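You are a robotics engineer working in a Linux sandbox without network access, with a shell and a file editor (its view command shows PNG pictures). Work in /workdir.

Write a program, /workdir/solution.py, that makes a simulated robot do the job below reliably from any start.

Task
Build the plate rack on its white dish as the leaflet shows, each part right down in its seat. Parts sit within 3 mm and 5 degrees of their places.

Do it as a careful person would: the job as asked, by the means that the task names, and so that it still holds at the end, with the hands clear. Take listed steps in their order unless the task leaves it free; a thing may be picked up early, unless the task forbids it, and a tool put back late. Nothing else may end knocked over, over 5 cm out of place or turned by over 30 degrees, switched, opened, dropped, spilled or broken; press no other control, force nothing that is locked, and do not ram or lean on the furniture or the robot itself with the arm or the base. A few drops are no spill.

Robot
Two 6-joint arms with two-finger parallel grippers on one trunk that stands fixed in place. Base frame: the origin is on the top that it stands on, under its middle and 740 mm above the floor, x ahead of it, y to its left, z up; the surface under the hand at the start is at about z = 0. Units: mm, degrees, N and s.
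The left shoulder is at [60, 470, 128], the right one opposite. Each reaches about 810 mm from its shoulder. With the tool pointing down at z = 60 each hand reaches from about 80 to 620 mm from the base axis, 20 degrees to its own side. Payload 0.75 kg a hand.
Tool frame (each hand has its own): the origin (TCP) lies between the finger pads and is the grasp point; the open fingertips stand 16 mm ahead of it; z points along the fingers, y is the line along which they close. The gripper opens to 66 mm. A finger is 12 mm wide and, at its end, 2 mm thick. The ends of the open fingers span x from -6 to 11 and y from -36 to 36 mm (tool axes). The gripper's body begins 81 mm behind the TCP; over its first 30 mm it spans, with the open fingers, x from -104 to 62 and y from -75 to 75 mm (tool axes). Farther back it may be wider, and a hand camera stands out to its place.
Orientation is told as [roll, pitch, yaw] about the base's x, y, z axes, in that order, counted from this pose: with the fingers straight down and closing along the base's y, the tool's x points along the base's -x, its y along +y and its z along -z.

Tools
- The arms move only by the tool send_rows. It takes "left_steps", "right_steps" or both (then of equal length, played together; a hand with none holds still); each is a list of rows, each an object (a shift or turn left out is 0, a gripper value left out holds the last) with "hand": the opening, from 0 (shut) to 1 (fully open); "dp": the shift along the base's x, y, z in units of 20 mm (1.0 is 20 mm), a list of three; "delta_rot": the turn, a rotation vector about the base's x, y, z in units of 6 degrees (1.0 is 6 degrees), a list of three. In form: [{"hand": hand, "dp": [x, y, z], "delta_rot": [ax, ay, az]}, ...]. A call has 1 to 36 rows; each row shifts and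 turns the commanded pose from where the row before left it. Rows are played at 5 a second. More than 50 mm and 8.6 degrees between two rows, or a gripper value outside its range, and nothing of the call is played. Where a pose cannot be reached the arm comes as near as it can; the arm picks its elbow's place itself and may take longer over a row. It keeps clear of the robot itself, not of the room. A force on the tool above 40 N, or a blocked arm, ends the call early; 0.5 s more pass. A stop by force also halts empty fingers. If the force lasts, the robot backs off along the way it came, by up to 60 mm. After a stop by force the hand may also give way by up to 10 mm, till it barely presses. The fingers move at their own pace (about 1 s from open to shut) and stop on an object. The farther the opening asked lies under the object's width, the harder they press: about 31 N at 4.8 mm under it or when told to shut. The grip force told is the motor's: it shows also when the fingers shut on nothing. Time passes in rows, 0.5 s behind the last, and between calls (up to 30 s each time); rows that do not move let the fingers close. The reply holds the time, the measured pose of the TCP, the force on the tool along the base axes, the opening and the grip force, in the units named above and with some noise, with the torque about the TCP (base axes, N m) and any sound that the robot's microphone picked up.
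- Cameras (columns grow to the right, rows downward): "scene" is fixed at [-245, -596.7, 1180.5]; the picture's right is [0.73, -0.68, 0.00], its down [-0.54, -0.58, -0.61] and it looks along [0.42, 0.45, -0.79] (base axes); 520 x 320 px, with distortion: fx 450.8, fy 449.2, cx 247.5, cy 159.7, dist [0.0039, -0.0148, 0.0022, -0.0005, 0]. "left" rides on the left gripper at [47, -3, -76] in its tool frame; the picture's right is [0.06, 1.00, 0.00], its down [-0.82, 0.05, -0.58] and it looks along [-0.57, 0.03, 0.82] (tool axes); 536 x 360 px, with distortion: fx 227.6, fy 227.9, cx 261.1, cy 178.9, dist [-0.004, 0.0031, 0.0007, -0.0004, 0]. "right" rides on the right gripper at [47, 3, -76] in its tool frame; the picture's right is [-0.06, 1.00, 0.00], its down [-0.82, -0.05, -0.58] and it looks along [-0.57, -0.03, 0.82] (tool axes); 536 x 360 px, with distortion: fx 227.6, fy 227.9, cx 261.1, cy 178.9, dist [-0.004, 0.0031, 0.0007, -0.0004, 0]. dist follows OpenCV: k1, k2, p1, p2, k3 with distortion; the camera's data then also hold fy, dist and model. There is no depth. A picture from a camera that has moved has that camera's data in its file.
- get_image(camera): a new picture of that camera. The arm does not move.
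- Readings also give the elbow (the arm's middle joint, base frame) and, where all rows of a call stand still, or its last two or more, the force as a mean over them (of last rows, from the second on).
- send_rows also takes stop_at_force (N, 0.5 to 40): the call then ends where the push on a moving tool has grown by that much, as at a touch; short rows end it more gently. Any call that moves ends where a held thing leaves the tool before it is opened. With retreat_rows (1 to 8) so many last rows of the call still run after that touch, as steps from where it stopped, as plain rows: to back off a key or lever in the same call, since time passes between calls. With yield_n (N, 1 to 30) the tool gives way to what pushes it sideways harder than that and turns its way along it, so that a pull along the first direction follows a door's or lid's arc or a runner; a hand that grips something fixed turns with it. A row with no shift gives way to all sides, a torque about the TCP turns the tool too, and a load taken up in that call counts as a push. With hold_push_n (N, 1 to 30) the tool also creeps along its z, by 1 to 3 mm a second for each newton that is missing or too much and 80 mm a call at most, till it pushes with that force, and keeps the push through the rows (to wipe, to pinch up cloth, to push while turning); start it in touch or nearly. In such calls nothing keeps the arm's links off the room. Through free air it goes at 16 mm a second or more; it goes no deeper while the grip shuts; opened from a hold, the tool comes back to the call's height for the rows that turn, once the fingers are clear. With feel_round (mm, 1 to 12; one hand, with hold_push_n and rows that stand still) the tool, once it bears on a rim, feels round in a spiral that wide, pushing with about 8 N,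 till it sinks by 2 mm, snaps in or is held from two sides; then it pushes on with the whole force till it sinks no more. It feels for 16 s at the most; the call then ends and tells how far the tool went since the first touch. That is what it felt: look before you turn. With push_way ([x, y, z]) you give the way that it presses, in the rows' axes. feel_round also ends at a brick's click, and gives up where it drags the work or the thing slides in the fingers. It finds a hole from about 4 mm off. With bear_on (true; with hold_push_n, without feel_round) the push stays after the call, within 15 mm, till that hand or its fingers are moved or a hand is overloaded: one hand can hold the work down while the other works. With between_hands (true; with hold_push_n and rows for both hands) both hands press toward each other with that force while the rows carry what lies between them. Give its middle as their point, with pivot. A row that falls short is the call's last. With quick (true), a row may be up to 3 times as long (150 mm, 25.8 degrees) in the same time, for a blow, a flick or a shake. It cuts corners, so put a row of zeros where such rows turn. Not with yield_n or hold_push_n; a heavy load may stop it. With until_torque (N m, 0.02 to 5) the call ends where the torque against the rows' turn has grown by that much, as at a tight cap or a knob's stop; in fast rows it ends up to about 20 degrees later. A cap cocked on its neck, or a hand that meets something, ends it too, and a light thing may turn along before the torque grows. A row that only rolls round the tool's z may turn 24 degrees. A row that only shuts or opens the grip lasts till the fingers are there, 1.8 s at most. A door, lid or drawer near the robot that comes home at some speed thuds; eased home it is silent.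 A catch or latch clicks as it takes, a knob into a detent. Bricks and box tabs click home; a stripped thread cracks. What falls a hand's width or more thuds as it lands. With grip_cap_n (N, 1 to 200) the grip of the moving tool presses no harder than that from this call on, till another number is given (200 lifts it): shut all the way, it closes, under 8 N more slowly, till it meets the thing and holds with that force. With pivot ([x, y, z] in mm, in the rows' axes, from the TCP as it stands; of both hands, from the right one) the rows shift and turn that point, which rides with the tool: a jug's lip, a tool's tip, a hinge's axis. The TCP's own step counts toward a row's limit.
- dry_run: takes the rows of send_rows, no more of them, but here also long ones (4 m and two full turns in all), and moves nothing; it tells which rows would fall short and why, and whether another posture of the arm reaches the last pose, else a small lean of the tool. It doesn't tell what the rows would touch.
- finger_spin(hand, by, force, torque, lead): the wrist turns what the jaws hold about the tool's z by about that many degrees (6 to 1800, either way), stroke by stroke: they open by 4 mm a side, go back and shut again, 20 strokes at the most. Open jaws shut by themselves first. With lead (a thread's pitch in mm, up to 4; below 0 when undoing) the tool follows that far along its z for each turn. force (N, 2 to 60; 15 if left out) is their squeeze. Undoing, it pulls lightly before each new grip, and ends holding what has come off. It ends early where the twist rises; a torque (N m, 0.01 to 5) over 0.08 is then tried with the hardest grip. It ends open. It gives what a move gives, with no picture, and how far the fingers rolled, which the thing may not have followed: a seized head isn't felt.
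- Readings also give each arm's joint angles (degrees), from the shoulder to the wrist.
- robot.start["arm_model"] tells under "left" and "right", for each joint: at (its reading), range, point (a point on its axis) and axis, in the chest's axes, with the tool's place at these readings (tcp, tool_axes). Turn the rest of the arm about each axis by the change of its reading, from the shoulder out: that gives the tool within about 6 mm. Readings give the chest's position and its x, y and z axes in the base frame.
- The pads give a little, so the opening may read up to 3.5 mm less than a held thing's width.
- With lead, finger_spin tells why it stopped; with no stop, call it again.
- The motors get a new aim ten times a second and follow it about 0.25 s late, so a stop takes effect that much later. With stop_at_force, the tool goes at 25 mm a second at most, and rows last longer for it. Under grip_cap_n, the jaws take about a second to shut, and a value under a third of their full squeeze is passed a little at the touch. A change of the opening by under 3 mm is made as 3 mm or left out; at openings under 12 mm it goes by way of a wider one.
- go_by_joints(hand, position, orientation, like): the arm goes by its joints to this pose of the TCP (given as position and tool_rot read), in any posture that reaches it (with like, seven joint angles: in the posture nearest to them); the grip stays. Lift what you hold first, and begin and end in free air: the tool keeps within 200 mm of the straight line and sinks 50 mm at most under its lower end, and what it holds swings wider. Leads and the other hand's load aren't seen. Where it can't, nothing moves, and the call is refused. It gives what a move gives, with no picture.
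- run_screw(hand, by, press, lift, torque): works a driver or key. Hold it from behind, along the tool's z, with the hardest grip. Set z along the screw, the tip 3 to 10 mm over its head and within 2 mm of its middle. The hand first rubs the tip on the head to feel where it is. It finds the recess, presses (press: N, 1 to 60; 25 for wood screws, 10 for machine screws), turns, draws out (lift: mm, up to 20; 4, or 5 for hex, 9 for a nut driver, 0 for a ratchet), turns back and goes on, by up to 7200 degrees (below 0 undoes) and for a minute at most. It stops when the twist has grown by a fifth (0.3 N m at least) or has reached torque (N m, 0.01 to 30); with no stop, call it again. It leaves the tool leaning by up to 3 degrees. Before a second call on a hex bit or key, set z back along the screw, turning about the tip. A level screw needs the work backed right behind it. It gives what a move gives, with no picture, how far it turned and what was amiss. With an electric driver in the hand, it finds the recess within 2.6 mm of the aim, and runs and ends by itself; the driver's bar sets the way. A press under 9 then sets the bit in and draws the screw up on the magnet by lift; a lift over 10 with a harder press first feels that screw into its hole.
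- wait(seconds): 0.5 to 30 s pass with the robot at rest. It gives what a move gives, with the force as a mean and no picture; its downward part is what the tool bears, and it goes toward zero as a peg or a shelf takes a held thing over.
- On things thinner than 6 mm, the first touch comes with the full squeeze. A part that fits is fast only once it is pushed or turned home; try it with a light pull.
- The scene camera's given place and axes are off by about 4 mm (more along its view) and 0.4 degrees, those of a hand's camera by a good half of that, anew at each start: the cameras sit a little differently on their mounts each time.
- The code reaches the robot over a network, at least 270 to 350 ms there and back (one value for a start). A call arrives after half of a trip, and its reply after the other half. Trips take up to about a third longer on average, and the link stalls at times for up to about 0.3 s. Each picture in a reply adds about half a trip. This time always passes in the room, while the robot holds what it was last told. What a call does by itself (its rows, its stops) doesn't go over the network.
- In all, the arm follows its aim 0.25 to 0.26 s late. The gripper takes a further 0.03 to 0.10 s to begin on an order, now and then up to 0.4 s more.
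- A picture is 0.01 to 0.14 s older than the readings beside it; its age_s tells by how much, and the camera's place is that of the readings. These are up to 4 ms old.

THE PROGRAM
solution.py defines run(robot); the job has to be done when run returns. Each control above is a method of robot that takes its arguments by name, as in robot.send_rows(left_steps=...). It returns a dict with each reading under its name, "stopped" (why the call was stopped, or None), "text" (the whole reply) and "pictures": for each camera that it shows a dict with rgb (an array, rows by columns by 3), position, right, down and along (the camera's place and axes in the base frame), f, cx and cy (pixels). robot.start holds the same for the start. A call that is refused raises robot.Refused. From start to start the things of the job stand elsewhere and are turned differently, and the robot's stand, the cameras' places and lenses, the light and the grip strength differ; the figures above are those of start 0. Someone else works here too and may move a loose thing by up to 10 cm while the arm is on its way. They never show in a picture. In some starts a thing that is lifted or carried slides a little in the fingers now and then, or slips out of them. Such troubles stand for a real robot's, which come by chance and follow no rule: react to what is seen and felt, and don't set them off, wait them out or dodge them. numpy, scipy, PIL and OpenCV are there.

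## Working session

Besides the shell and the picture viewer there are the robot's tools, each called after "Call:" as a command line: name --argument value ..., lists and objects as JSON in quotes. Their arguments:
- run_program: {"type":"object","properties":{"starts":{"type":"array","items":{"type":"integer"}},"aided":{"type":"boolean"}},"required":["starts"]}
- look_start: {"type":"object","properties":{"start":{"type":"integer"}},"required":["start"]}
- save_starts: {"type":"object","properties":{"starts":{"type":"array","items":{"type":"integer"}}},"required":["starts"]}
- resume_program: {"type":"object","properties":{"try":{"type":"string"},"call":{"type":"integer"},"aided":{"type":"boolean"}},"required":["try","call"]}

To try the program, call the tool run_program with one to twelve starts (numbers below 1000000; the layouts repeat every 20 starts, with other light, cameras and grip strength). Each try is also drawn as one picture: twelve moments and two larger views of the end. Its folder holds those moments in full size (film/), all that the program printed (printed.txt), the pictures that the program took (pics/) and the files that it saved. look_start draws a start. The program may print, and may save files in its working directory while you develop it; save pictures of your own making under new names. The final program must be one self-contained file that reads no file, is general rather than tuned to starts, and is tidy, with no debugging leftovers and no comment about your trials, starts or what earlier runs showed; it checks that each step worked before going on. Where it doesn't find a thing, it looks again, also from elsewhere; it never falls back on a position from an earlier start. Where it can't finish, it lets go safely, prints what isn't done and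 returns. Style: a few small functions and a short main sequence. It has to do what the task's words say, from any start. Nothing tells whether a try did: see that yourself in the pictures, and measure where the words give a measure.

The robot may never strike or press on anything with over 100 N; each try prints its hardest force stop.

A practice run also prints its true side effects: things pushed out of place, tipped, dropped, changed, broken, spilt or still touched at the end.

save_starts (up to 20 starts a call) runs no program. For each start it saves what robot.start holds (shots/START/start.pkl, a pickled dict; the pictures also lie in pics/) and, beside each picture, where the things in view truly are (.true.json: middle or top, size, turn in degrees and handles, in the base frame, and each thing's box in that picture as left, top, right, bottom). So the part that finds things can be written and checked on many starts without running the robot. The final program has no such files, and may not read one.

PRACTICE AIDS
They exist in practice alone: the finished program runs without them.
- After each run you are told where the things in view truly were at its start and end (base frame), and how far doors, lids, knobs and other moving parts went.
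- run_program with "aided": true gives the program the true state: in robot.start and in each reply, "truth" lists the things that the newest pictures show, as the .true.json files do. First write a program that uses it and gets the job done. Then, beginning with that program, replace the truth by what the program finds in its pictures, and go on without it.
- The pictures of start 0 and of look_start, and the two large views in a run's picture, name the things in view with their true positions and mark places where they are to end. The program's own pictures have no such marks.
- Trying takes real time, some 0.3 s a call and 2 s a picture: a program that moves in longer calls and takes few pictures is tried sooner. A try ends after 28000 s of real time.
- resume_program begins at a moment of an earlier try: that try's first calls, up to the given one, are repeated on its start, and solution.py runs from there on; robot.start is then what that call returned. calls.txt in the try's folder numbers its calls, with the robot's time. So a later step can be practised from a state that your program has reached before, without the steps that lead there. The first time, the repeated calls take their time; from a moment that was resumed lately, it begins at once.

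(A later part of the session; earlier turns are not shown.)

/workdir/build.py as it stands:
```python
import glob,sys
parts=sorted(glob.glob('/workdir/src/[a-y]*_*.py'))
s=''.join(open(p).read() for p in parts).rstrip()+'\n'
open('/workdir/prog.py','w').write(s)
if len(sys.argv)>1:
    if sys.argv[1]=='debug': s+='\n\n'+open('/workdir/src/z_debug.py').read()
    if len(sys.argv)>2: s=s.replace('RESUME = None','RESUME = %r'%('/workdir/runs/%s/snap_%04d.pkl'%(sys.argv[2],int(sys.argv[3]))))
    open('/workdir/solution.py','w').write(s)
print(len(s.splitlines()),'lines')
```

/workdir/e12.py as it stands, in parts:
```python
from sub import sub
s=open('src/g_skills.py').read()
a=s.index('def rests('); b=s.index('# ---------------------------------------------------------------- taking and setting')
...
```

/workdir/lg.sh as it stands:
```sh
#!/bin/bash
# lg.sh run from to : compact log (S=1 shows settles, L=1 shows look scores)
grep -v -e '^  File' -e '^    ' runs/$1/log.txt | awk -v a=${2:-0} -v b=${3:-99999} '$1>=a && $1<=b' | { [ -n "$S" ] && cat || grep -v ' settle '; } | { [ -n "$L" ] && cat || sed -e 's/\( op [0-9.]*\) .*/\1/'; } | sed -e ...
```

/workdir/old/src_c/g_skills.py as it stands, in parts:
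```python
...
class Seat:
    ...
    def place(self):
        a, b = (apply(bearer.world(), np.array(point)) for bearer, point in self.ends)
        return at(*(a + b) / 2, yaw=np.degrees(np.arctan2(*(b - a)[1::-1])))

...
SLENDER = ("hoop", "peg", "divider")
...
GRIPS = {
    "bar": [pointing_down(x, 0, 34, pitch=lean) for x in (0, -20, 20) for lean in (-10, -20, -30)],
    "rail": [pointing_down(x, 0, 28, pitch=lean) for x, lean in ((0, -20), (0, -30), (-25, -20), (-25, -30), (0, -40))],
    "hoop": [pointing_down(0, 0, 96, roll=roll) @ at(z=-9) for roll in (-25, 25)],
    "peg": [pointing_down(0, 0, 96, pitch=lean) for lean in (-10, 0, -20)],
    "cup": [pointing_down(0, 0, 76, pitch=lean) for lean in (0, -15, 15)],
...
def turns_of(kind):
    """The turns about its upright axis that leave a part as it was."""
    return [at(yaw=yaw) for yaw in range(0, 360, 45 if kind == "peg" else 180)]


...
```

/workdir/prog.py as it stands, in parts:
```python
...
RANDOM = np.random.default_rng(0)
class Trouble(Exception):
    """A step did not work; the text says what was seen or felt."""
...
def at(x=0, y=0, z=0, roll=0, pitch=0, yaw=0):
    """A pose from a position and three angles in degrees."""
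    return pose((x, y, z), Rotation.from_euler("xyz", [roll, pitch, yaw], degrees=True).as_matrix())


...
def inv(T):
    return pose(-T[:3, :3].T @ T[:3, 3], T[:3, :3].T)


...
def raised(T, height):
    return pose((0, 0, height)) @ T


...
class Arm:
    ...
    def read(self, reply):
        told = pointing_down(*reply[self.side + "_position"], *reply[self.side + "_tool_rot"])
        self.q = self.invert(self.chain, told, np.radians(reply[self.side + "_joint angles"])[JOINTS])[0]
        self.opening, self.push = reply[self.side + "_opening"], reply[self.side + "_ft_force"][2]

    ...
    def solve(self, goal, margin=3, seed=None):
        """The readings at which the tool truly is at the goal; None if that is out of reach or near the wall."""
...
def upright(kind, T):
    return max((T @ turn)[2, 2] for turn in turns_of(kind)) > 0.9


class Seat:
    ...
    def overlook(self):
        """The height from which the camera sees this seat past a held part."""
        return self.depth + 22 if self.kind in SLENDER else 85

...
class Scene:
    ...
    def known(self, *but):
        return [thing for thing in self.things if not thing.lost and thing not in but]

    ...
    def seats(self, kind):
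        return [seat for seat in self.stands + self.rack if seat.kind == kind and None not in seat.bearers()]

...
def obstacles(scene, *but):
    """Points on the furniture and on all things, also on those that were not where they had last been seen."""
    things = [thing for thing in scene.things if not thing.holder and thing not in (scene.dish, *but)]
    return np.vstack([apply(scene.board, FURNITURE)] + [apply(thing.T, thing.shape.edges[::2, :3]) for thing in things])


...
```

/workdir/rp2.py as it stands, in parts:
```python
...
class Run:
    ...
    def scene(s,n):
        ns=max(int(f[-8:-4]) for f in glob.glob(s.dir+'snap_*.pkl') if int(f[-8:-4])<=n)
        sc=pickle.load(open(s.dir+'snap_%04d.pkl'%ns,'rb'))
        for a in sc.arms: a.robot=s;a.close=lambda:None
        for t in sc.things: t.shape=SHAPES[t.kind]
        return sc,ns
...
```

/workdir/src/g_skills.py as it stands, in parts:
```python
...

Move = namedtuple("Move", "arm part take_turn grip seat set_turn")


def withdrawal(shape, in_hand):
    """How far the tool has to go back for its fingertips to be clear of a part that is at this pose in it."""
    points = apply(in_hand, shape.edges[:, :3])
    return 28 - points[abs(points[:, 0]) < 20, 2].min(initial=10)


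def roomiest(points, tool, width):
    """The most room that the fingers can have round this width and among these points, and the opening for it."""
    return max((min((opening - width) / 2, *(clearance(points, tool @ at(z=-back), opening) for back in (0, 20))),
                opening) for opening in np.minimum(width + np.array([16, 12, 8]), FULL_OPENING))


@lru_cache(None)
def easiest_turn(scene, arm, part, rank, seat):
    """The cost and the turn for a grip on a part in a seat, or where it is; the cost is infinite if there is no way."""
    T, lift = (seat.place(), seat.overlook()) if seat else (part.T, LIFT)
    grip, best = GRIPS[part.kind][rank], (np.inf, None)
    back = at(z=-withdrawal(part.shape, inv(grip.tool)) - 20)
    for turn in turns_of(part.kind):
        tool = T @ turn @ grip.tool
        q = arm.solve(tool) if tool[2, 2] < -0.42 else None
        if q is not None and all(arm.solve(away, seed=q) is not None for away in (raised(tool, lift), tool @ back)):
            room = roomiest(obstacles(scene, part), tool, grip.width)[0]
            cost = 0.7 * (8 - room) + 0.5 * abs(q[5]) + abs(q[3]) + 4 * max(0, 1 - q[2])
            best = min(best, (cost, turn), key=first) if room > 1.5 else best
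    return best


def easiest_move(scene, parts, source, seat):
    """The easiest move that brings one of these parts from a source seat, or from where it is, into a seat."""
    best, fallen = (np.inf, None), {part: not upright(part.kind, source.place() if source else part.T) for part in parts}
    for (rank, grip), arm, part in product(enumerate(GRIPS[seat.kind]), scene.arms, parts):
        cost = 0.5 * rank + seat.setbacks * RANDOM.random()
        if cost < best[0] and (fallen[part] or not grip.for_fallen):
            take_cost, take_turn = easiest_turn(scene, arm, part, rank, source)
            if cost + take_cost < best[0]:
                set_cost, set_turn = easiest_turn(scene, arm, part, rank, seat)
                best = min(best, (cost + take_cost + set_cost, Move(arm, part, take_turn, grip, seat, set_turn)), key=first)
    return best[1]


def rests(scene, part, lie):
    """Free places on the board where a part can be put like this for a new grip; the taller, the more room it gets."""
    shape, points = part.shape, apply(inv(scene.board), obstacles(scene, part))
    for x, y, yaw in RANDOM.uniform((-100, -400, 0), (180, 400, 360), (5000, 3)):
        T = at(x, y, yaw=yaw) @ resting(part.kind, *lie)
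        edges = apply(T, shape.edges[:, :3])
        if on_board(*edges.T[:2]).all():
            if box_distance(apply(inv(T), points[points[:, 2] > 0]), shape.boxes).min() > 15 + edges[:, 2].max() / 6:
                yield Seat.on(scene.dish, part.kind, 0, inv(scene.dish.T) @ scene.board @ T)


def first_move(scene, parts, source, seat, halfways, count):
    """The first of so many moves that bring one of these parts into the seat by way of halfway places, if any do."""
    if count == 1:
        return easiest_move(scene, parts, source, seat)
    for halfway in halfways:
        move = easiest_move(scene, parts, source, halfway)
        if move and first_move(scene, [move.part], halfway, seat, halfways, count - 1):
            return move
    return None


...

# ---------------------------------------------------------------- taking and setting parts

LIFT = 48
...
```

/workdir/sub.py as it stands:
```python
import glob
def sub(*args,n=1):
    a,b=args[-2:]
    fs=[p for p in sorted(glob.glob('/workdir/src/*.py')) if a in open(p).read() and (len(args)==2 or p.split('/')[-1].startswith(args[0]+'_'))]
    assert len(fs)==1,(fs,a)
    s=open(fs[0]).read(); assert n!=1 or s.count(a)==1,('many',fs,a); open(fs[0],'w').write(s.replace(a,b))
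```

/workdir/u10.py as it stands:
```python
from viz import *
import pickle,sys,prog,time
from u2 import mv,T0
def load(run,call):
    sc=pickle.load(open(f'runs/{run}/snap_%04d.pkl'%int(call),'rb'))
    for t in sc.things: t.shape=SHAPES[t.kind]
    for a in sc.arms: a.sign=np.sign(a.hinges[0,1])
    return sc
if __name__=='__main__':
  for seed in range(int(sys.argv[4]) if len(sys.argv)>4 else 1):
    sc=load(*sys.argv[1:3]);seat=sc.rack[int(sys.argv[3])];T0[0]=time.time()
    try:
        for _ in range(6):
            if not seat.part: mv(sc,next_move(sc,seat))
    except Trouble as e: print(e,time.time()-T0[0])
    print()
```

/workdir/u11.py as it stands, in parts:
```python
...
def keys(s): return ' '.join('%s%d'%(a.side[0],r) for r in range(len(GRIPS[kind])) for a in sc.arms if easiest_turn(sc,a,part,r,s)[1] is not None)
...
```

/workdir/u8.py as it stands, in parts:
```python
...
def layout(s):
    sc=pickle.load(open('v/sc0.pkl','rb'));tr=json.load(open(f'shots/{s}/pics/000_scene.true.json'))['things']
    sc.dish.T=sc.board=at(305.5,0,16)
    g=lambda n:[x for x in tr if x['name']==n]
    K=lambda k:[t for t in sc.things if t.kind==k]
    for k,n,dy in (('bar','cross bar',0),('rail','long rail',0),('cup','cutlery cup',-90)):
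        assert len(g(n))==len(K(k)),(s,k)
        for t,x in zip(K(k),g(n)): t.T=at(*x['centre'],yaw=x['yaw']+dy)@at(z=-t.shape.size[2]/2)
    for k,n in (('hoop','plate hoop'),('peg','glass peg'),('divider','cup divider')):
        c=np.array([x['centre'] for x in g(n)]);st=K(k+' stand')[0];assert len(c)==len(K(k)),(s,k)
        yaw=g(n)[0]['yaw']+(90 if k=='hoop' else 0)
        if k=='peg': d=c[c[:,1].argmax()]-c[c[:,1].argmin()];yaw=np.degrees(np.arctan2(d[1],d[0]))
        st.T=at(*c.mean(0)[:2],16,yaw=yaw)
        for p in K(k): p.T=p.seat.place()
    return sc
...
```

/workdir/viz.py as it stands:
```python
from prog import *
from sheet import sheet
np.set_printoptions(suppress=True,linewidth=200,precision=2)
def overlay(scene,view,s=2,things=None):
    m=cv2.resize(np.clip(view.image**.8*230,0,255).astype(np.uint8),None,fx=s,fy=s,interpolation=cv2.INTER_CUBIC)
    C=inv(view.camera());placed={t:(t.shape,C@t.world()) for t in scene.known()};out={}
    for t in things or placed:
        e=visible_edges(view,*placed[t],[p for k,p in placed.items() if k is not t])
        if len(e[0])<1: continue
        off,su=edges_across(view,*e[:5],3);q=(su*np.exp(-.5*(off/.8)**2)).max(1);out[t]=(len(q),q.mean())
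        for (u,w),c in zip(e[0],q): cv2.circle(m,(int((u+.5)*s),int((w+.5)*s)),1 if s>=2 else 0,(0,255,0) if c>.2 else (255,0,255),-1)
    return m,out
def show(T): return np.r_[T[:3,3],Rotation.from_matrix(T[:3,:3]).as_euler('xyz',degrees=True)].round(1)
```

```bash
cd /workdir && export OMP_NUM_THREADS=1; cat > e13.py <<'E'
from sub import sub
s=open('src/g_skills.py').read()
a=s.index('@lru_cache(None)\ndef easiest_turn('); b=s.index('def rests(')
s=s[:a]+'''@lru_cache(None)
def easiest_turn(scene, arm, part, rank, seat):
    """The cost and the turn for a grip on a part that is in a seat, or else where it is now."""
    T, lift = (seat.place(), seat.overlook()) if seat else (part.T, LIFT)
    grip, best = GRIPS[part.kind][rank], NO_WAY
    back = at(z=-withdrawal(part.shape, inv(grip.tool)) - 20)
    for turn in turns_of(part.kind):
        tool = T @ turn @ grip.tool
        q = arm.solve(tool) if tool[2, 2] < -0.42 else None
        if q is not None and all(arm.solve(away, seed=q) is not None for away in (raised(tool, lift), tool @ back)):
            room = roomiest(obstacles(scene, part), tool, grip.width)[0]
            strain = 0.5 * abs(q[5]) + abs(q[3]) + 4 * max(0, 1 - q[2]) + 20 * max(0, 0.5 - q[4])
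            best = min(best, (0.7 * (8 - room) + strain, turn) if room > 1.5 else NO_WAY, key=first)
    return best


def easiest_move(scene, parts, source, seat):
    """The cost and the move that brings one of these parts into a seat, from a source or else from where it is."""
    best, fallen = NO_WAY, {part: not upright(part.kind, source.place() if source else part.T) for part in parts}
    for (rank, grip), arm, part in product(enumerate(GRIPS[seat.kind]), scene.arms, parts):
        cost = 0.5 * rank + seat.setbacks * RANDOM.random()
        if cost < best[0] and (fallen[part] or not grip.for_fallen):
            take_cost, take_turn = easiest_turn(scene, arm, part, rank, source)
            if cost + take_cost < best[0]:
                set_cost, set_turn = easiest_turn(scene, arm, part, rank, seat)
                move = Move(arm, part, take_turn, grip, seat, set_turn)
                best = min(best, (cost + take_cost + set_cost, move), key=first)
    return best


'''+s[b:]
a=s.index('def first_move('); b=s.index('# ---------------------------------------------------------------- taking and setting')
s=s[:a]+'''def easiest_way(scene, parts, source, seat, halfways, stops):
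    """Like easiest_move, with so many stops at halfway places; gives the whole cost and the first move."""
    best = NO_WAY if stops else easiest_move(scene, parts, source, seat)
    for halfway in halfways if stops else []:
        cost, move = easiest_move(scene, parts, source, halfway)
        if cost < best[0]:
            cost += easiest_way(scene, [move.part], halfway, seat, halfways, stops - 1)[0]
            best = min(best, (cost, move), key=first)
    return best


def ways(scene, parts, seat):
    """Tries ever longer ways into a seat: straight, by another seat, and by rests on the board."""
    halfways = [other for other in scene.seats(seat.kind) if not other.part and other is not seat]
    yield from (easiest_way(scene, parts, None, seat, halfways, stops) for stops in (0, 1))
    for lie in [(90, 0)] if seat.kind in SLENDER else [(0, 0), (0, 90), (0, 90), (90, 0)]:
        halfways += islice(rests(scene, parts[0], lie), 40)
    yield from (easiest_way(scene, parts[:1], None, seat, halfways, stops) for stops in (1, 2))


def next_move(scene, seat):
    """The first move of the shortest way to fill this seat, with a part that lies loose at it before any other."""
    done = scene.rack[:scene.rack.index(seat)]
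    parts = [part for part in scene.known() if part.kind == seat.kind and part.seat not in done]
    near = [part for part in parts if not part.seat and np.linalg.norm((part.T - seat.place())[:2, 3]) < 70]
    easiest_turn.cache_clear()
    for _, move in ways(scene, near or parts, seat):
        if move:
            return move
    raise Trouble(f"no arm can bring a {seat.kind} to its seat")


'''+s[b:]
s=s.replace('''Move = namedtuple("Move", "arm part take_turn grip seat set_turn")
''','''Move = namedtuple("Move", "arm part take_turn grip seat set_turn")
NO_WAY = (np.inf, None)
''')
open('src/g_skills.py','w').write(s)
E
python e13.py; python build.py; (python u10.py 023_start74 59 1 3 2>&1 | grep -v -i -e gimbal -e 'def show') & sed -i "s/^    sc.dish.T=sc.board/    [setattr(a,'sign',np.sign(a.hinges[0,1])) for a in sc.arms];sc.dish.T=sc.board/" u8.py; time python u8.py 1 3 7 12 2>&1 | grep -v -i -e gimbal -e 'def show'; wait
```

```text
1617 lines
1 b0l1/8 b1l3/8 r2l0/5 r3l3/8 h4l0/8 h5l0/8 h6l0/8 h7l0/8 h8l0/8 h9l0/7 p13r0/8 p10l0/8 p13r0/8 p11l0/8 p12r0/8 p13r0/8 c14r0/8 d15r0/8
3 b0l1/8 b1l0/8 r2l0/5 r3l3/8 h4l0/8 h5l0/8 h6l0/8 h7l0/8 h8l0/8 h9l0/7 p13r0/8 p10l0/8 p13r0/8 p11l0/8 p12r0/8 p13r0/8 c14r0/8 d15r0/8
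7 b0l9/3 b1l0/8 r2l0/5 r3l3/8 h4l0/8 h5l0/8 h6l0/8 h7l0/8 h8l0/8 h9l0/7 p13r0/8 p10l0/8 p13r0/8 p11l0/8 p12r0/8 p13r0/8 c14r0/8 d15r0/8
12 b0l1/8 b1l0/8 r2r0/7 r3r0/8 h4l0/8 h5l0/8 h6l0/8 h7l0/8 h8l0/8 h9l0/7 p13r0/8 p10l0/8 p13r0/8 p11l0/8 p12r0/8 p13r0/8 c14r0/8 d15r0/8
   bar rest left grip 24 from [549. 374.  21.  -0.  10. -87.] to [436. 300.  39.  -0.  10.  62.] [ 16.  37.  75. -11.  72. -69.] [ 20.  20. 101.  10.  62.  75.] room [ 8. 56.] [ 8. 56.] 47.2
   bar rest left grip 17 from [ 467.  357.   39.    0.  -30. -118.] to [415. 290. 180.  -0.  60. 133.] [   4.   28.   92.   26.   76. -127.] [ 13. -14. 135.  83.  31.  76.] room [ 8. 56.] [ 8. 56.] 31.9
   bar 1 left grip 5 from [431. 286. 131.  -0.  60.  43.] to [288. 137.  51.   0. -30.   0.] [  8.  35.  76.  43. 110.  48.] [ 69.  12. 116. -41.  48.  94.] room [ 8. 34.] [ 8. 34.] 0.1

   bar rest left grip 21 from [548. 384.  21.  -0. -10. -87.] to [434. 338.  39.   0. -10. -81.] [  7.  34.  81.  10.  65. -87.] [ 16.  15. 110.  10.  53. -73.] room [ 7. 56.] [ 8. 56.] 32.2
   bar rest left grip 18 from [446. 264.  39.   0.  30. -81.] to [445. 252. 180.   0. -60.   6.] [ 38.  37.  77. -22.  90. -40.] [ 49.  -0. 120. -78.  48. 104.] room [ 8. 56.] [ 8. 56.] 24.7
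   bar 1 left grip 5 from [457. 263. 131.  -0.  60.  96.] to [288. 137.  51.   0. -30.   0.] [  6.  15. 110.  68.  66.  61.] [ 69.  12. 116. -41.  48.  94.] room [ 8. 34.] [ 8. 34.] 0.1

   bar rest left grip 21 from [548. 384.  21.  -0. -10. -87.] to [454. 256.  39.   0. -10. -79.] [  7.  34.  81.  10.  65. -87.] [ 26.  22.  98.   8.  55. -61.] room [ 7. 56.] [ 8. 56.] 43.0
   bar rest left grip 15 from [443. 318.  39.   0. -30. -79.] to [410. 263. 180.  -0.  60. 170.] [  9.  15. 115.  39.  48. -99.] [ 45. -12. 133. -86.  30. -78.] room [ 8. 56.] [ 8. 56.] 29.3
   bar 1 left grip 2 from [ 422.  251.  111.    0.   60. -100.] to [308. 137.  51.   0. -30.   0.] [ 50.  38.  75. -46. 109. -49.] [ 67.  14. 114. -41.  47.  91.] room [ 8. 34.] [ 8. 34.] 0.1

real	1m49.017s
user	1m46.382s
sys	0m0.645s
```

```bash
cd /workdir && python build.py debug
```

```text
1724 lines
```

Call:
run_program --starts '[94,87,80,99]' --aided true

```text
start 94: the program ran to its end; ended at 1683 s after 741 calls; force stops 0; side effects: none; picture: runs/024_start94/film.png
truly, at the start (base frame, mm): cross bar middle [437.0, 312.0, 36.0], turned -90.0 degrees; cross bar middle [545.0, 378.0, 9.0], turned -87.0 degrees; long rail middle [446.0, -1.0, 34.0], turned -90.0 degrees; long rail middle [492.0, -1.0, 34.0], turned -90.0 degrees; plate hoop middle [291.0, 404.0, 69.0], turned -90.0 degrees; plate hoop middle [291.0, 368.0, 69.0], turned -90.0 degrees; plate hoop middle [291.0, 332.0, 69.0], turned -90.0 degrees; plate hoop middle [291.0, 296.0, 69.0], turned -90.0 degrees; plate hoop middle [291.0, 260.0, 69.0], turned -90.0 degrees; plate hoop middle [291.0, 224.0, 69.0], turned -90.0 degrees; glass peg middle [451.0, -239.0, 75.0], turned -90.0 degrees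; glass peg middle [451.0, -287.0, 75.0], turned -90.0 degrees; glass peg middle [451.0, -335.0, 75.0], turned -90.0 degrees; glass peg middle [451.0, -383.0, 75.0], turned -90.0 degrees; cutlery cup middle [201.0, -333.0, 59.0], turned -54.0 degrees; cup divider middle [299.0, -366.0, 66.0], turned -90.0 degrees
truly, at the end (base frame, mm): cross bar middle [307.0, -60.0, 42.0], turned 0.0 degrees; cross bar middle [307.0, 140.0, 42.0], turned -180.0 degrees; long rail middle [262.0, 40.0, 56.0], turned -90.0 degrees; long rail middle [352.0, 40.0, 56.0], turned -90.0 degrees; plate hoop middle [307.0, 115.0, 103.0], turned 90.0 degrees; plate hoop middle [307.0, 25.0, 103.0], turned -90.0 degrees; plate hoop middle [306.0, -35.0, 103.0], turned -90.0 degrees; plate hoop middle [307.0, -5.0, 103.0], turned -90.0 degrees; plate hoop middle [306.0, 55.0, 103.0], turned -90.0 degrees; plate hoop middle [307.0, 85.0, 103.0], turned -90.0 degrees; glass peg middle [227.0, -60.0, 97.0], turned -45.0 degrees; glass peg middle [387.0, -61.0, 97.0], turned -90.0 degrees; glass peg middle [227.0, 139.0, 97.0], turned -4.0 degrees; glass peg middle [386.0, 139.0, 97.0], turned 2.0 degrees; cutlery cup middle [307.0, -133.0, 65.0], turned -90.0 degrees; cup divider middle [307.0, -134.0, 76.0], turned -90.0 degrees
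Setback: there is no free way for the left arm.
Setback: the hoop is 2.4 mm and 2.5 degrees off its seat.
Setback: the hoop is 1.7 mm and 1.8 degrees off its seat.
The rack is built.
calls 741 clock 1682.7 cpu 380

start 87: the program ran to its end; ended at 1360 s after 613 calls; force stops 0; side effects: none; picture: runs/024_start87/film.png
truly, at the start (base frame, mm): cross bar middle [421.0, 314.0, 36.0], turned -90.0 degrees; cross bar middle [457.0, 246.0, 36.0], turned 90.0 degrees; long rail middle [446.0, -1.0, 34.0], turned -90.0 degrees; long rail middle [492.0, -1.0, 34.0], turned -90.0 degrees; plate hoop middle [291.0, 404.0, 69.0], turned -90.0 degrees; plate hoop middle [291.0, 368.0, 69.0], turned -90.0 degrees; plate hoop middle [291.0, 332.0, 69.0], turned -90.0 degrees; plate hoop middle [291.0, 296.0, 69.0], turned -90.0 degrees; plate hoop middle [291.0, 260.0, 69.0], turned -90.0 degrees; plate hoop middle [291.0, 224.0, 69.0], turned -90.0 degrees; glass peg middle [451.0, -239.0, 75.0], turned -90.0 degrees; glass peg middle [451.0, -287.0, 75.0], turned -90.0 degrees; glass peg middle [451.0, -335.0, 75.0], turned -90.0 degrees; glass peg middle [451.0, -383.0, 75.0], turned -90.0 degrees; cutlery cup middle [372.0, -320.0, 59.0], turned 3.0 degrees; cup divider middle [299.0, -366.0, 66.0], turned -90.0 degrees
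truly, at the end (base frame, mm): cross bar middle [307.0, 140.0, 42.0], turned 0.0 degrees; cross bar middle [306.0, -60.0, 42.0], turned 180.0 degrees; long rail middle [261.0, 39.0, 56.0], turned -90.0 degrees; long rail middle [351.0, 40.0, 56.0], turned -90.0 degrees; plate hoop middle [306.0, 115.0, 103.0], turned 91.0 degrees; plate hoop middle [305.0, -5.0, 103.0], turned -90.0 degrees; plate hoop middle [305.0, -35.0, 103.0], turned -90.0 degrees; plate hoop middle [306.0, 25.0, 103.0], turned -89.0 degrees; plate hoop middle [305.0, 55.0, 103.0], turned -90.0 degrees; plate hoop middle [306.0, 85.0, 103.0], turned -89.0 degrees; glass peg middle [225.0, -60.0, 97.0], turned -90.0 degrees; glass peg middle [386.0, -60.0, 97.0], turned -45.0 degrees; glass peg middle [227.0, 139.0, 97.0], turned -89.0 degrees; glass peg middle [387.0, 140.0, 97.0], turned -74.0 degrees; cutlery cup middle [306.0, -133.0, 65.0], turned -90.0 degrees; cup divider middle [306.0, -133.0, 76.0], turned -90.0 degrees
The rack is built.
calls 613 clock 1359.4 cpu 198

start 80: the program ran to its end; ended at 839 s after 369 calls; force stops 0; side effects: none; picture: runs/024_start80/film.png
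truly, at the start (base frame, mm): cross bar middle [380.0, 432.0, 36.0], turned 88.0 degrees; cross bar middle [478.0, 361.0, 36.0], turned -106.0 degrees; long rail middle [446.0, -1.0, 34.0], turned -90.0 degrees; long rail middle [492.0, -1.0, 34.0], turned -90.0 degrees; plate hoop middle [291.0, 404.0, 69.0], turned -90.0 degrees; plate hoop middle [291.0, 368.0, 69.0], turned -90.0 degrees; plate hoop middle [291.0, 332.0, 69.0], turned -90.0 degrees; plate hoop middle [291.0, 296.0, 69.0], turned -90.0 degrees; plate hoop middle [291.0, 260.0, 69.0], turned -90.0 degrees; plate hoop middle [291.0, 224.0, 69.0], turned -90.0 degrees; glass peg middle [451.0, -239.0, 75.0], turned -90.0 degrees; glass peg middle [451.0, -287.0, 75.0], turned -90.0 degrees; glass peg middle [451.0, -335.0, 75.0], turned -90.0 degrees; glass peg middle [451.0, -383.0, 75.0], turned -90.0 degrees; cutlery cup middle [200.0, -340.0, 59.0], turned 40.0 degrees; cup divider middle [299.0, -366.0, 66.0], turned -90.0 degrees
truly, at the end (base frame, mm): cross bar middle [305.0, 140.0, 42.0], turned 0.0 degrees; cross bar middle [305.0, -60.0, 42.0], turned -180.0 degrees; long rail middle [260.0, 39.0, 56.0], turned -90.0 degrees; long rail middle [350.0, 40.0, 56.0], turned -90.0 degrees; plate hoop middle [326.0, 76.0, 52.0], turned 88.0 degrees; plate hoop middle [304.0, 55.0, 103.0], turned -89.0 degrees; plate hoop middle [305.0, -5.0, 103.0], turned -89.0 degrees; plate hoop middle [304.0, -35.0, 103.0], turned -89.0 degrees; plate hoop middle [304.0, 25.0, 103.0], turned -89.0 degrees; plate hoop middle [305.0, 85.0, 103.0], turned -89.0 degrees; glass peg middle [451.0, -239.0, 75.0], turned -90.0 degrees; glass peg middle [451.0, -287.0, 75.0], turned -90.0 degrees; glass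 peg middle [451.0, -335.0, 75.0], turned -90.0 degrees; glass peg middle [451.0, -383.0, 75.0], turned -90.0 degrees; cutlery cup middle [200.0, -340.0, 59.0], turned 40.0 degrees; cup divider middle [300.0, -366.0, 66.0], turned -90.0 degrees
Setback: the left arm was stopped: stopped in row 7 (left hand): the held thing left the tool; the commanded pose is now the measured one.
Setback: no arm can bring a hoop to its seat.
Setback: no arm can bring a hoop to its seat.
Setback: no arm can bring a hoop to its seat.
Setback: no arm can bring a hoop to its seat.
Setback: no arm can bring a hoop to its seat.
Setback: no arm can bring a hoop to its seat.
Setback: no arm can bring a hoop to its seat.
Setback: no arm can bring a hoop to its seat.
Setback: no arm can bring a hoop to its seat.
Giving up: a hoop could not be set.
Not in its seat: hoop, peg, peg, peg, peg, cup, divider.
calls 369 clock 839.0 cpu 169

start 99: the program ran to its end; ended at 1383 s after 636 calls; force stops 0; side effects: none; picture: runs/024_start99/film.png
truly, at the start (base frame, mm): cross bar middle [421.0, 314.0, 36.0], turned -90.0 degrees; cross bar middle [476.0, 314.0, 36.0], turned -90.0 degrees; long rail middle [453.0, 65.0, 34.0], turned 88.0 degrees; long rail middle [492.0, -1.0, 34.0], turned -90.0 degrees; plate hoop middle [291.0, 404.0, 69.0], turned -90.0 degrees; plate hoop middle [291.0, 368.0, 69.0], turned -90.0 degrees; plate hoop middle [291.0, 332.0, 69.0], turned -90.0 degrees; plate hoop middle [291.0, 296.0, 69.0], turned -90.0 degrees; plate hoop middle [291.0, 260.0, 69.0], turned -90.0 degrees; plate hoop middle [291.0, 224.0, 69.0], turned -90.0 degrees; glass peg middle [451.0, -239.0, 75.0], turned -90.0 degrees; glass peg middle [451.0,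 -287.0, 75.0], turned -90.0 degrees; glass peg middle [451.0, -335.0, 75.0], turned -90.0 degrees; glass peg middle [451.0, -383.0, 75.0], turned -90.0 degrees; cutlery cup middle [211.0, -349.0, 59.0], turned -96.0 degrees; cup divider middle [299.0, -366.0, 66.0], turned -90.0 degrees
truly, at the end (base frame, mm): cross bar middle [306.0, 140.0, 42.0], turned 0.0 degrees; cross bar middle [306.0, -60.0, 42.0], turned 0.0 degrees; long rail middle [350.0, 40.0, 56.0], turned 90.0 degrees; long rail middle [260.0, 40.0, 56.0], turned -90.0 degrees; plate hoop middle [305.0, 115.0, 103.0], turned 91.0 degrees; plate hoop middle [305.0, 25.0, 103.0], turned -89.0 degrees; plate hoop middle [305.0, -35.0, 103.0], turned -89.0 degrees; plate hoop middle [306.0, -5.0, 103.0], turned -90.0 degrees; plate hoop middle [305.0, 55.0, 103.0], turned -90.0 degrees; plate hoop middle [305.0, 85.0, 103.0], turned -90.0 degrees; glass peg middle [226.0, -60.0, 97.0], turned -45.0 degrees; glass peg middle [386.0, -60.0, 97.0], turned -90.0 degrees; glass peg middle [226.0, 140.0, 97.0], turned -45.0 degrees; glass peg middle [386.0, 140.0, 97.0], turned -1.0 degrees; cutlery cup middle [305.0, -133.0, 65.0], turned -90.0 degrees; cup divider middle [305.0, -133.0, 76.0], turned -90.0 degrees
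The rack is built.
calls 636 clock 1383.3 cpu 208
```

```bash
cd /workdir; ./lg.sh 024_start80 335 369 | cut -c1-200 | head -50; ls runs/024_start80/film | tail -5
```

```text
336 714 look l [290.1 408.4 123.3 -155.3 0.3 0.8] op 22.3  hoop [291.5 412.7 19.5 0.1 0.1 -179.5] dish: [-15 406.8 3.4 0.1 0.1 -179.9] true [291 404 69] yaw -90.0 tilt 0 err [-0.6 2.9 -0.4]
338 719 > grasp
339 721 grasp off [-0.6 -0 2.9] [0.4 -0.3 0 ] op 4.6
339 721 > lift
341 724 look l [289.5 406.6 174.5 -155.6 -0 0.5] op 4.6  hoop held [2 40.2 100.1 -155.1 -0.8 -179.9] dish: [-14.9 405.5 50.7 0.5 0.8 179.7] true [290 404 113] yaw -90.0 tilt 1 err [-0.1 1.9 2.8]
341 724 > insert
341 724 travel room 23 height 214 2
343 733 !! stopped in row 7 (left hand): the held thing left the tool []
343 735 TROUBLE in insert the left arm was stopped: stopped in row 7 (left hand): the held thing left the tool
343 735 SETBACK the left arm was stopped: stopped in row 7 (left hand): the held thing left the tool
343 735 > free_hand
344 737 > let_go
347 743 > find
349 743 travel room 30 height 220 2
351 748 look l [275.3 114.6 223.9 -179.3 -19.5 180 ] op 65.5
351 748 travel room 30 height 190 2
353 755 look l [490 177.1 172.4 -179.4 -0.3 89.8] op 65.5
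353 755 travel room 30 height 190 2
355 762 look l [268.1 324.3 243.4 179.6 -17.8 -179.9] op 65.5
355 762 travel room 30 height 243 2
356 766 travel room 30 height 220 2
358 770 look r [294.1 -76.4 220 179.8 -19.5 -179.9] op 65.7
358 770 guess hoop 0 -6 [308.2 125.3 53.9 3.8 -0.6 0.6]
358 770 guess hoop 0 -4 [315.9 120.5 53.6 -0.4 -5 1 ]
358 770 guess hoop -0.02 0 [279.8 -154.5 -1 91.3 -5.7 -89 ]
358 770 travel room 30 height 220 2
359 782 travel room 30 height 220 2
361 786 look l [448.7 340.5 220.6 -179.9 -20 179.9] op 65.5
361 786 travel room 30 height 221 2
363 792 look l [278.4 412.6 228.7 179.7 -14.8 90.3] op 65.5
363 792 travel room 30 height 220 2
365 796 look l [495 410 221.2 -179.5 -10 89.8] op 65.5
365 796 travel room 30 height 221 2
366 803 travel room 30 height 190 2
368 809 look r [458.8 -166.3 175.8 179.5 -0.4 -89.8] op 65.7
368 809 guess hoop 0.02 5 [275.3 67.1 24.6 87.3 -3.5 97.7]
368 809 guess hoop 0 -9 [289 233.7 13.2 8.2 -1.3 179 ]
368 809 guess hoop 0 12 [315.7 116.2 55.9 0.9 0.8 -1 ]
368 809 guess hoop 0 16 [301.1 115.3 49 4.4 -0.2 -0.8]
368 809 > next_move
368 809 TROUBLE in next_move no arm can bring a hoop to its seat
368 809 > next_move
368 809 TROUBLE in next_move no arm can bring a hoop to its seat
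368 809 > next_move
368 809 TROUBLE in next_move no arm can bring a hoop to its seat
368 809 > next_move
368 809 TROUBLE in next_move no arm can bring a hoop to its seat
368 809 > next_move
368 809 TROUBLE in next_move no arm can bring a hoop to its seat
368 809 > next_move
07_343s.png
08_424s.png
09_530s.png
10_691s.png
11_839s.png
```

View /workdir/runs/024_start80/film.png

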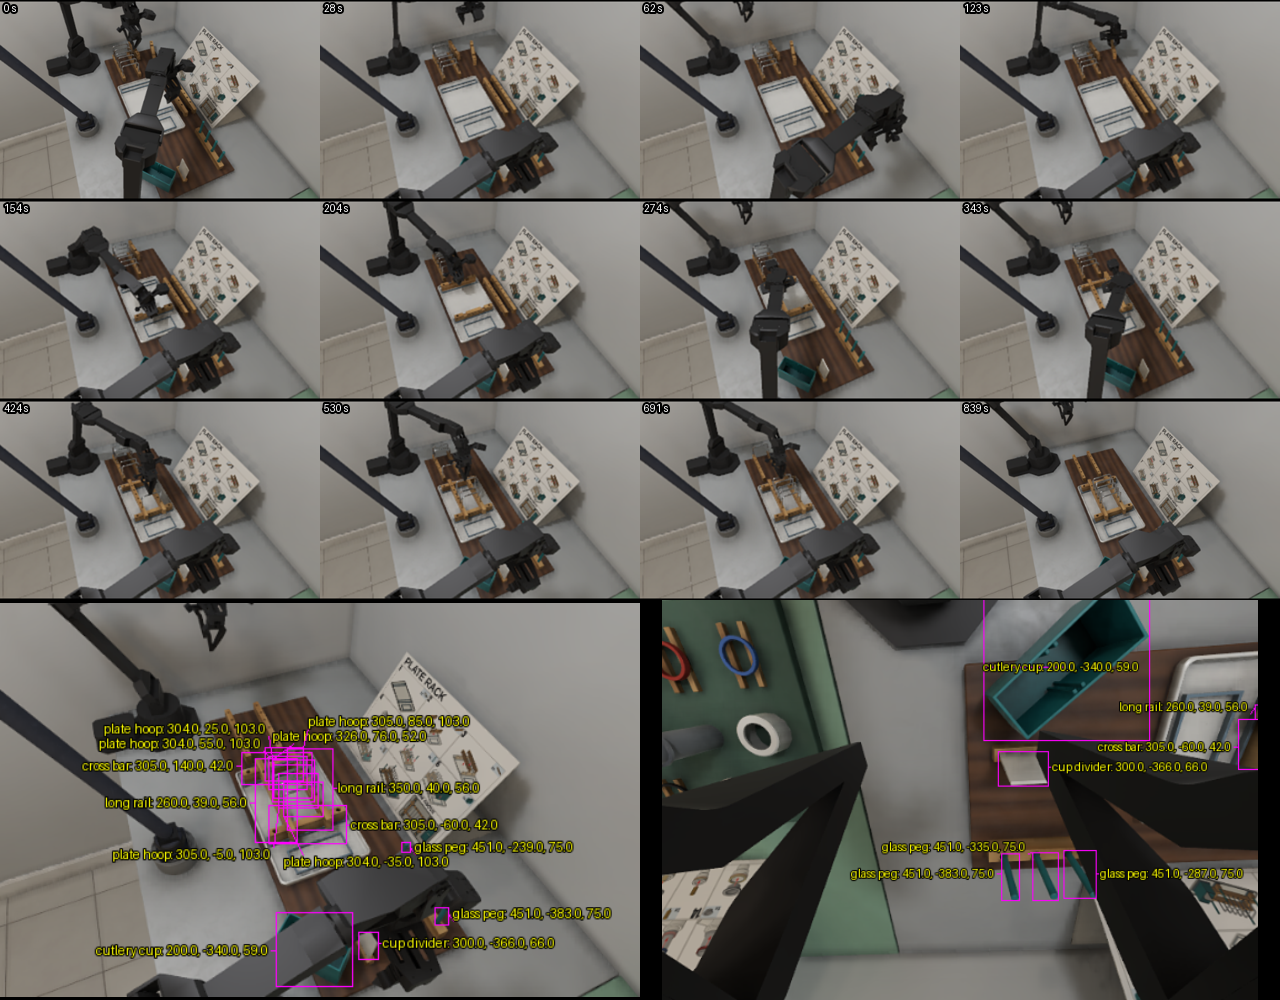

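```bash
cd /workdir && cat mont.py fr.py; ls runs/024_start80/pics | tail -20; python - <<'E'
import pickle
ds=pickle.load(open('runs/024_start80/ds.pkl','rb'))
d=ds[-1];print(d.keys());tr=d['truth'];tr=tr['things'] if isinstance(tr,dict) else tr
print([x for x in tr if x['name']=='plate hoop'][0])
E
```

```text
import sys,cv2,numpy as np
run=sys.argv[1];ims=[cv2.imread(f'/workdir/runs/{run}/ov_{int(n):04d}.jpg') for n in sys.argv[2:]]
k=2 if len(ims)<=4 else 3
ims+=[0*ims[0]]*(-len(ims)%k)
m=np.vstack([np.hstack(ims[i:i+k]) for i in range(0,len(ims),k)])
s=min(1,1500/m.shape[1]);cv2.imwrite('/workdir/v/m.jpg',cv2.resize(m,None,fx=s,fy=s,interpolation=cv2.INTER_AREA),[1,90])
"""fr.py RUN SNAP KIND x y  pics1,pics2.. : lose the part nearest (x,y) and search the recorded pictures"""
from rp2 import *
r=Run(sys.argv[1]); sc,ns=r.scene(int(sys.argv[2])); kind=sys.argv[3]; xy=np.array(sys.argv[4:6],float)
part=min([t for t in sc.things if t.kind==kind],key=lambda t:np.linalg.norm(t.T[:2,3]-xy)); print(ns,show(part.T))
def pic(n):
    r.sync(sc,n); return sc.arms[r.rec[n-1][1]['camera']=='right'].picture()
prog.LOG=lambda *a: print(*[show(x) if getattr(x,'shape',0)==(4,4) else x for x in a])
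for grp in sys.argv[6:]:
    if grp[0]=='L':
        n=int(grp[1:]); r.sync(sc,n); arm=sc.arms[r.rec[n-1][1]['camera']=='right']
        try: prog.look(sc,arm,part,0.7); print('look ok',show(part.T),overlay(sc,pic(n))[1][part])
        except Trouble as e: print(e)
        continue
    part.lose(); views=[]
    for n in map(int,grp.split(',')): views.append(pic(n)); sc.observe(views[-1],sc.known())
    places=[part.T]+[s.place() for s in sc.seats(kind) if not s.part]
    lies=[raised(resting(kind,*lie),z) for lie in LIES.get(kind,[]) for z in (BOARD_TOP,0)]
    t0=time.time(); print(grp, sc.detect(part,views,lies[:1],places) or sc.detect(part,views,lies[1:]), show(part.T), round(time.time()-t0))
392_left.json
392_left.png
393_right.json
393_right.png
395_left.json
395_left.png
397_left.json
397_left.png
399_left.json
399_left.png
402_right.json
402_right.png
406_left.json
406_left.png
408_left.json
408_left.png
410_left.json
410_left.png
413_right.json
413_right.png
dict_keys(['n', 'shift', 'lens', 'side', 'opening', 'tool', 'mount', 'white', 'things', 'truth'])
{'name': 'plate hoop', 'centre': [326.0, 76.0, 52.0], 'size': [6.0, 98.0, 99.0], 'yaw': 88.0, 'tilt': 56, 'foot_top_z': [21.0, 82.0]}
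```

```bash
cd /workdir && cat rp2.py; python mont.py 024_start80 351 353 358 368
```

```text
"""replay of recorded looks of one move through the present tracker"""
from viz import *
import prog,pickle,glob,re,sys,time,types,os,warnings
warnings.simplefilter('ignore')
NAMES = dict(bar='cross bar', rail='long rail', hoop='plate hoop', peg='glass peg', cup='cutlery cup', divider='cup divider')
class Run:
    def __init__(s,run):
        s.run=run;s.dir=f'/workdir/runs/{run}/';s.rec=pickle.load(open(s.dir+'rec.pkl','rb'))
        s.log=[l.rstrip() for l in open(s.dir+'log.txt') if l[:4].strip().isdigit()]
        s.first=1
        idx=[i for i,(n,kw,o) in enumerate(s.rec,1) if n=='get_image']
        fs=sorted(glob.glob(s.dir+'pics/*.png'),key=lambda f:int(f.split('/')[-1].split('_')[0]))
        s.pics=dict(zip(idx,fs[-len(idx):]));s.ds={e['n']:e for e in pickle.load(open(s.dir+'ds.pkl','rb'))}
        s.moves=[(int(l[:4]),k) for k,l in enumerate(s.log) if '=== move' in l]
    def get_image(s,camera):
        p=dict(s.rec[s.n-1][2]['pictures'][camera]);p['rgb']=cv2.imread(s.pics[s.n])[:,:,::-1].copy();return {'pictures':{camera:p}}
    def sync(s,sc,n):
        s.n=n
        for k in range(n-1,-1,-1):
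            if s.rec[k][0]=='send_rows':
                for a in sc.arms: a.read(s.rec[k][2])
                return
    def err(s,sc,t):
        tr=s.rec[s.n-1][2].get('truth');tr=tr['things'] if isinstance(tr,dict) else tr or []
        D=at(305.5,0,16)@inv(sc.dish.T);c=apply(D@t.world(),t.shape.size*(0,0,.5))
        return min([c-x['centre'] for x in tr if x['name']==NAMES[t.kind]] or [c*np.nan],key=np.linalg.norm)
    def scene(s,n):
        ns=max(int(f[-8:-4]) for f in glob.glob(s.dir+'snap_*.pkl') if int(f[-8:-4])<=n)
        sc=pickle.load(open(s.dir+'snap_%04d.pkl'%ns,'rb'))
        for a in sc.arms: a.robot=s;a.close=lambda:None
        for t in sc.things: t.shape=SHAPES[t.kind]
        return sc,ns
    def play(s,n,cb=None):
        """yields (n, scene, part, phase, trouble) after each look of the move that began at call n"""
        k=[k for m,k in s.moves if m==n][0];sc,ns=s.scene(n)
        if ns!=n: return
        w=s.log[k].split();kind=w[4];arm=sc.arms[w[-3]=='right']
        phase=None;cnt=0;part=None;seat=sc.rack[int(w[5])] if w[5].isdigit() else None
        for l in s.log[k+1:]:
            m=int(l[:4]);w=l.split()
            if 'SETBACK' in l or 'next_move' in l or 'inspect' in l: break
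            if w[2]=='>':
                phase=w[3];cnt=0;s.sync(sc,m+(w[3]=='grasp'))
                if phase=='grasp':
                    held=next((T for j in sorted(s.ds) if j>m for kd,T,h,ip,_ in s.ds[j]['things'] if h),None)
                    if held is None: return
                    j=min(j for j in s.ds if j>m and any(x[2] for x in s.ds[j]['things']));inh=inv(s.ds[j]['tool'])@held
                    turn=min(turns_of(kind),key=lambda u:np.linalg.norm(inv(arm.tool())@part.T@u-inh))
                    grip=min(GRIPS[kind],key=lambda g:np.linalg.norm(twist_of(inv(arm.tool())@part.T@turn@g.tool)*(1,1,1,100,100,100)))
                    arm.move=Move(arm,part,turn,grip,seat,None);prog.grasp(sc,arm.move)
                if phase=='let_go':
                    sc.put(part,part.world(),spread(1,1),part);arm.held,arm.load,arm.move=None,0.,None
                    if seat is None: return
                    sc.put_in(part,seat)
            elif w[2]=='look':
                s.sync(sc,m);e=s.ds[m]
                if part is None:
                    T=[T for kd,T,h,ip,_ in e['things'] if ip]
                    if not T: return
                    part=min([t for t in sc.known() if t.kind==kind],key=lambda t:np.linalg.norm((t.T-T[0])[:3,3]))
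                shift=1.3 if phase=='lift' else e.get('shift',{'approach':[2,.3,.3],'lift':[1],'insert':[1,.2,.2,.5,1,1,.2,.2,.5,1,1]+[.5]*50,'let_go':[0]}[phase][cnt]);cnt+=1
                tr=None
                try: prog.look(sc,arm,part,shift)
                except Trouble as t: tr=t
                yield m,sc,part,phase,tr
                if tr: return
if __name__=='__main__':
    r=Run(sys.argv[1])
    for n in map(int,sys.argv[2:]):
        for m,sc,part,phase,tr in r.play(n):
            print(m,phase,part.kind,show(part.T),'err',r.err(sc,part).round(1),' '.join(t.kind[:3]+('' if t.matched else '?')+str(t.samples) for t in sc.known() if t.samples>=12),tr or '')
```

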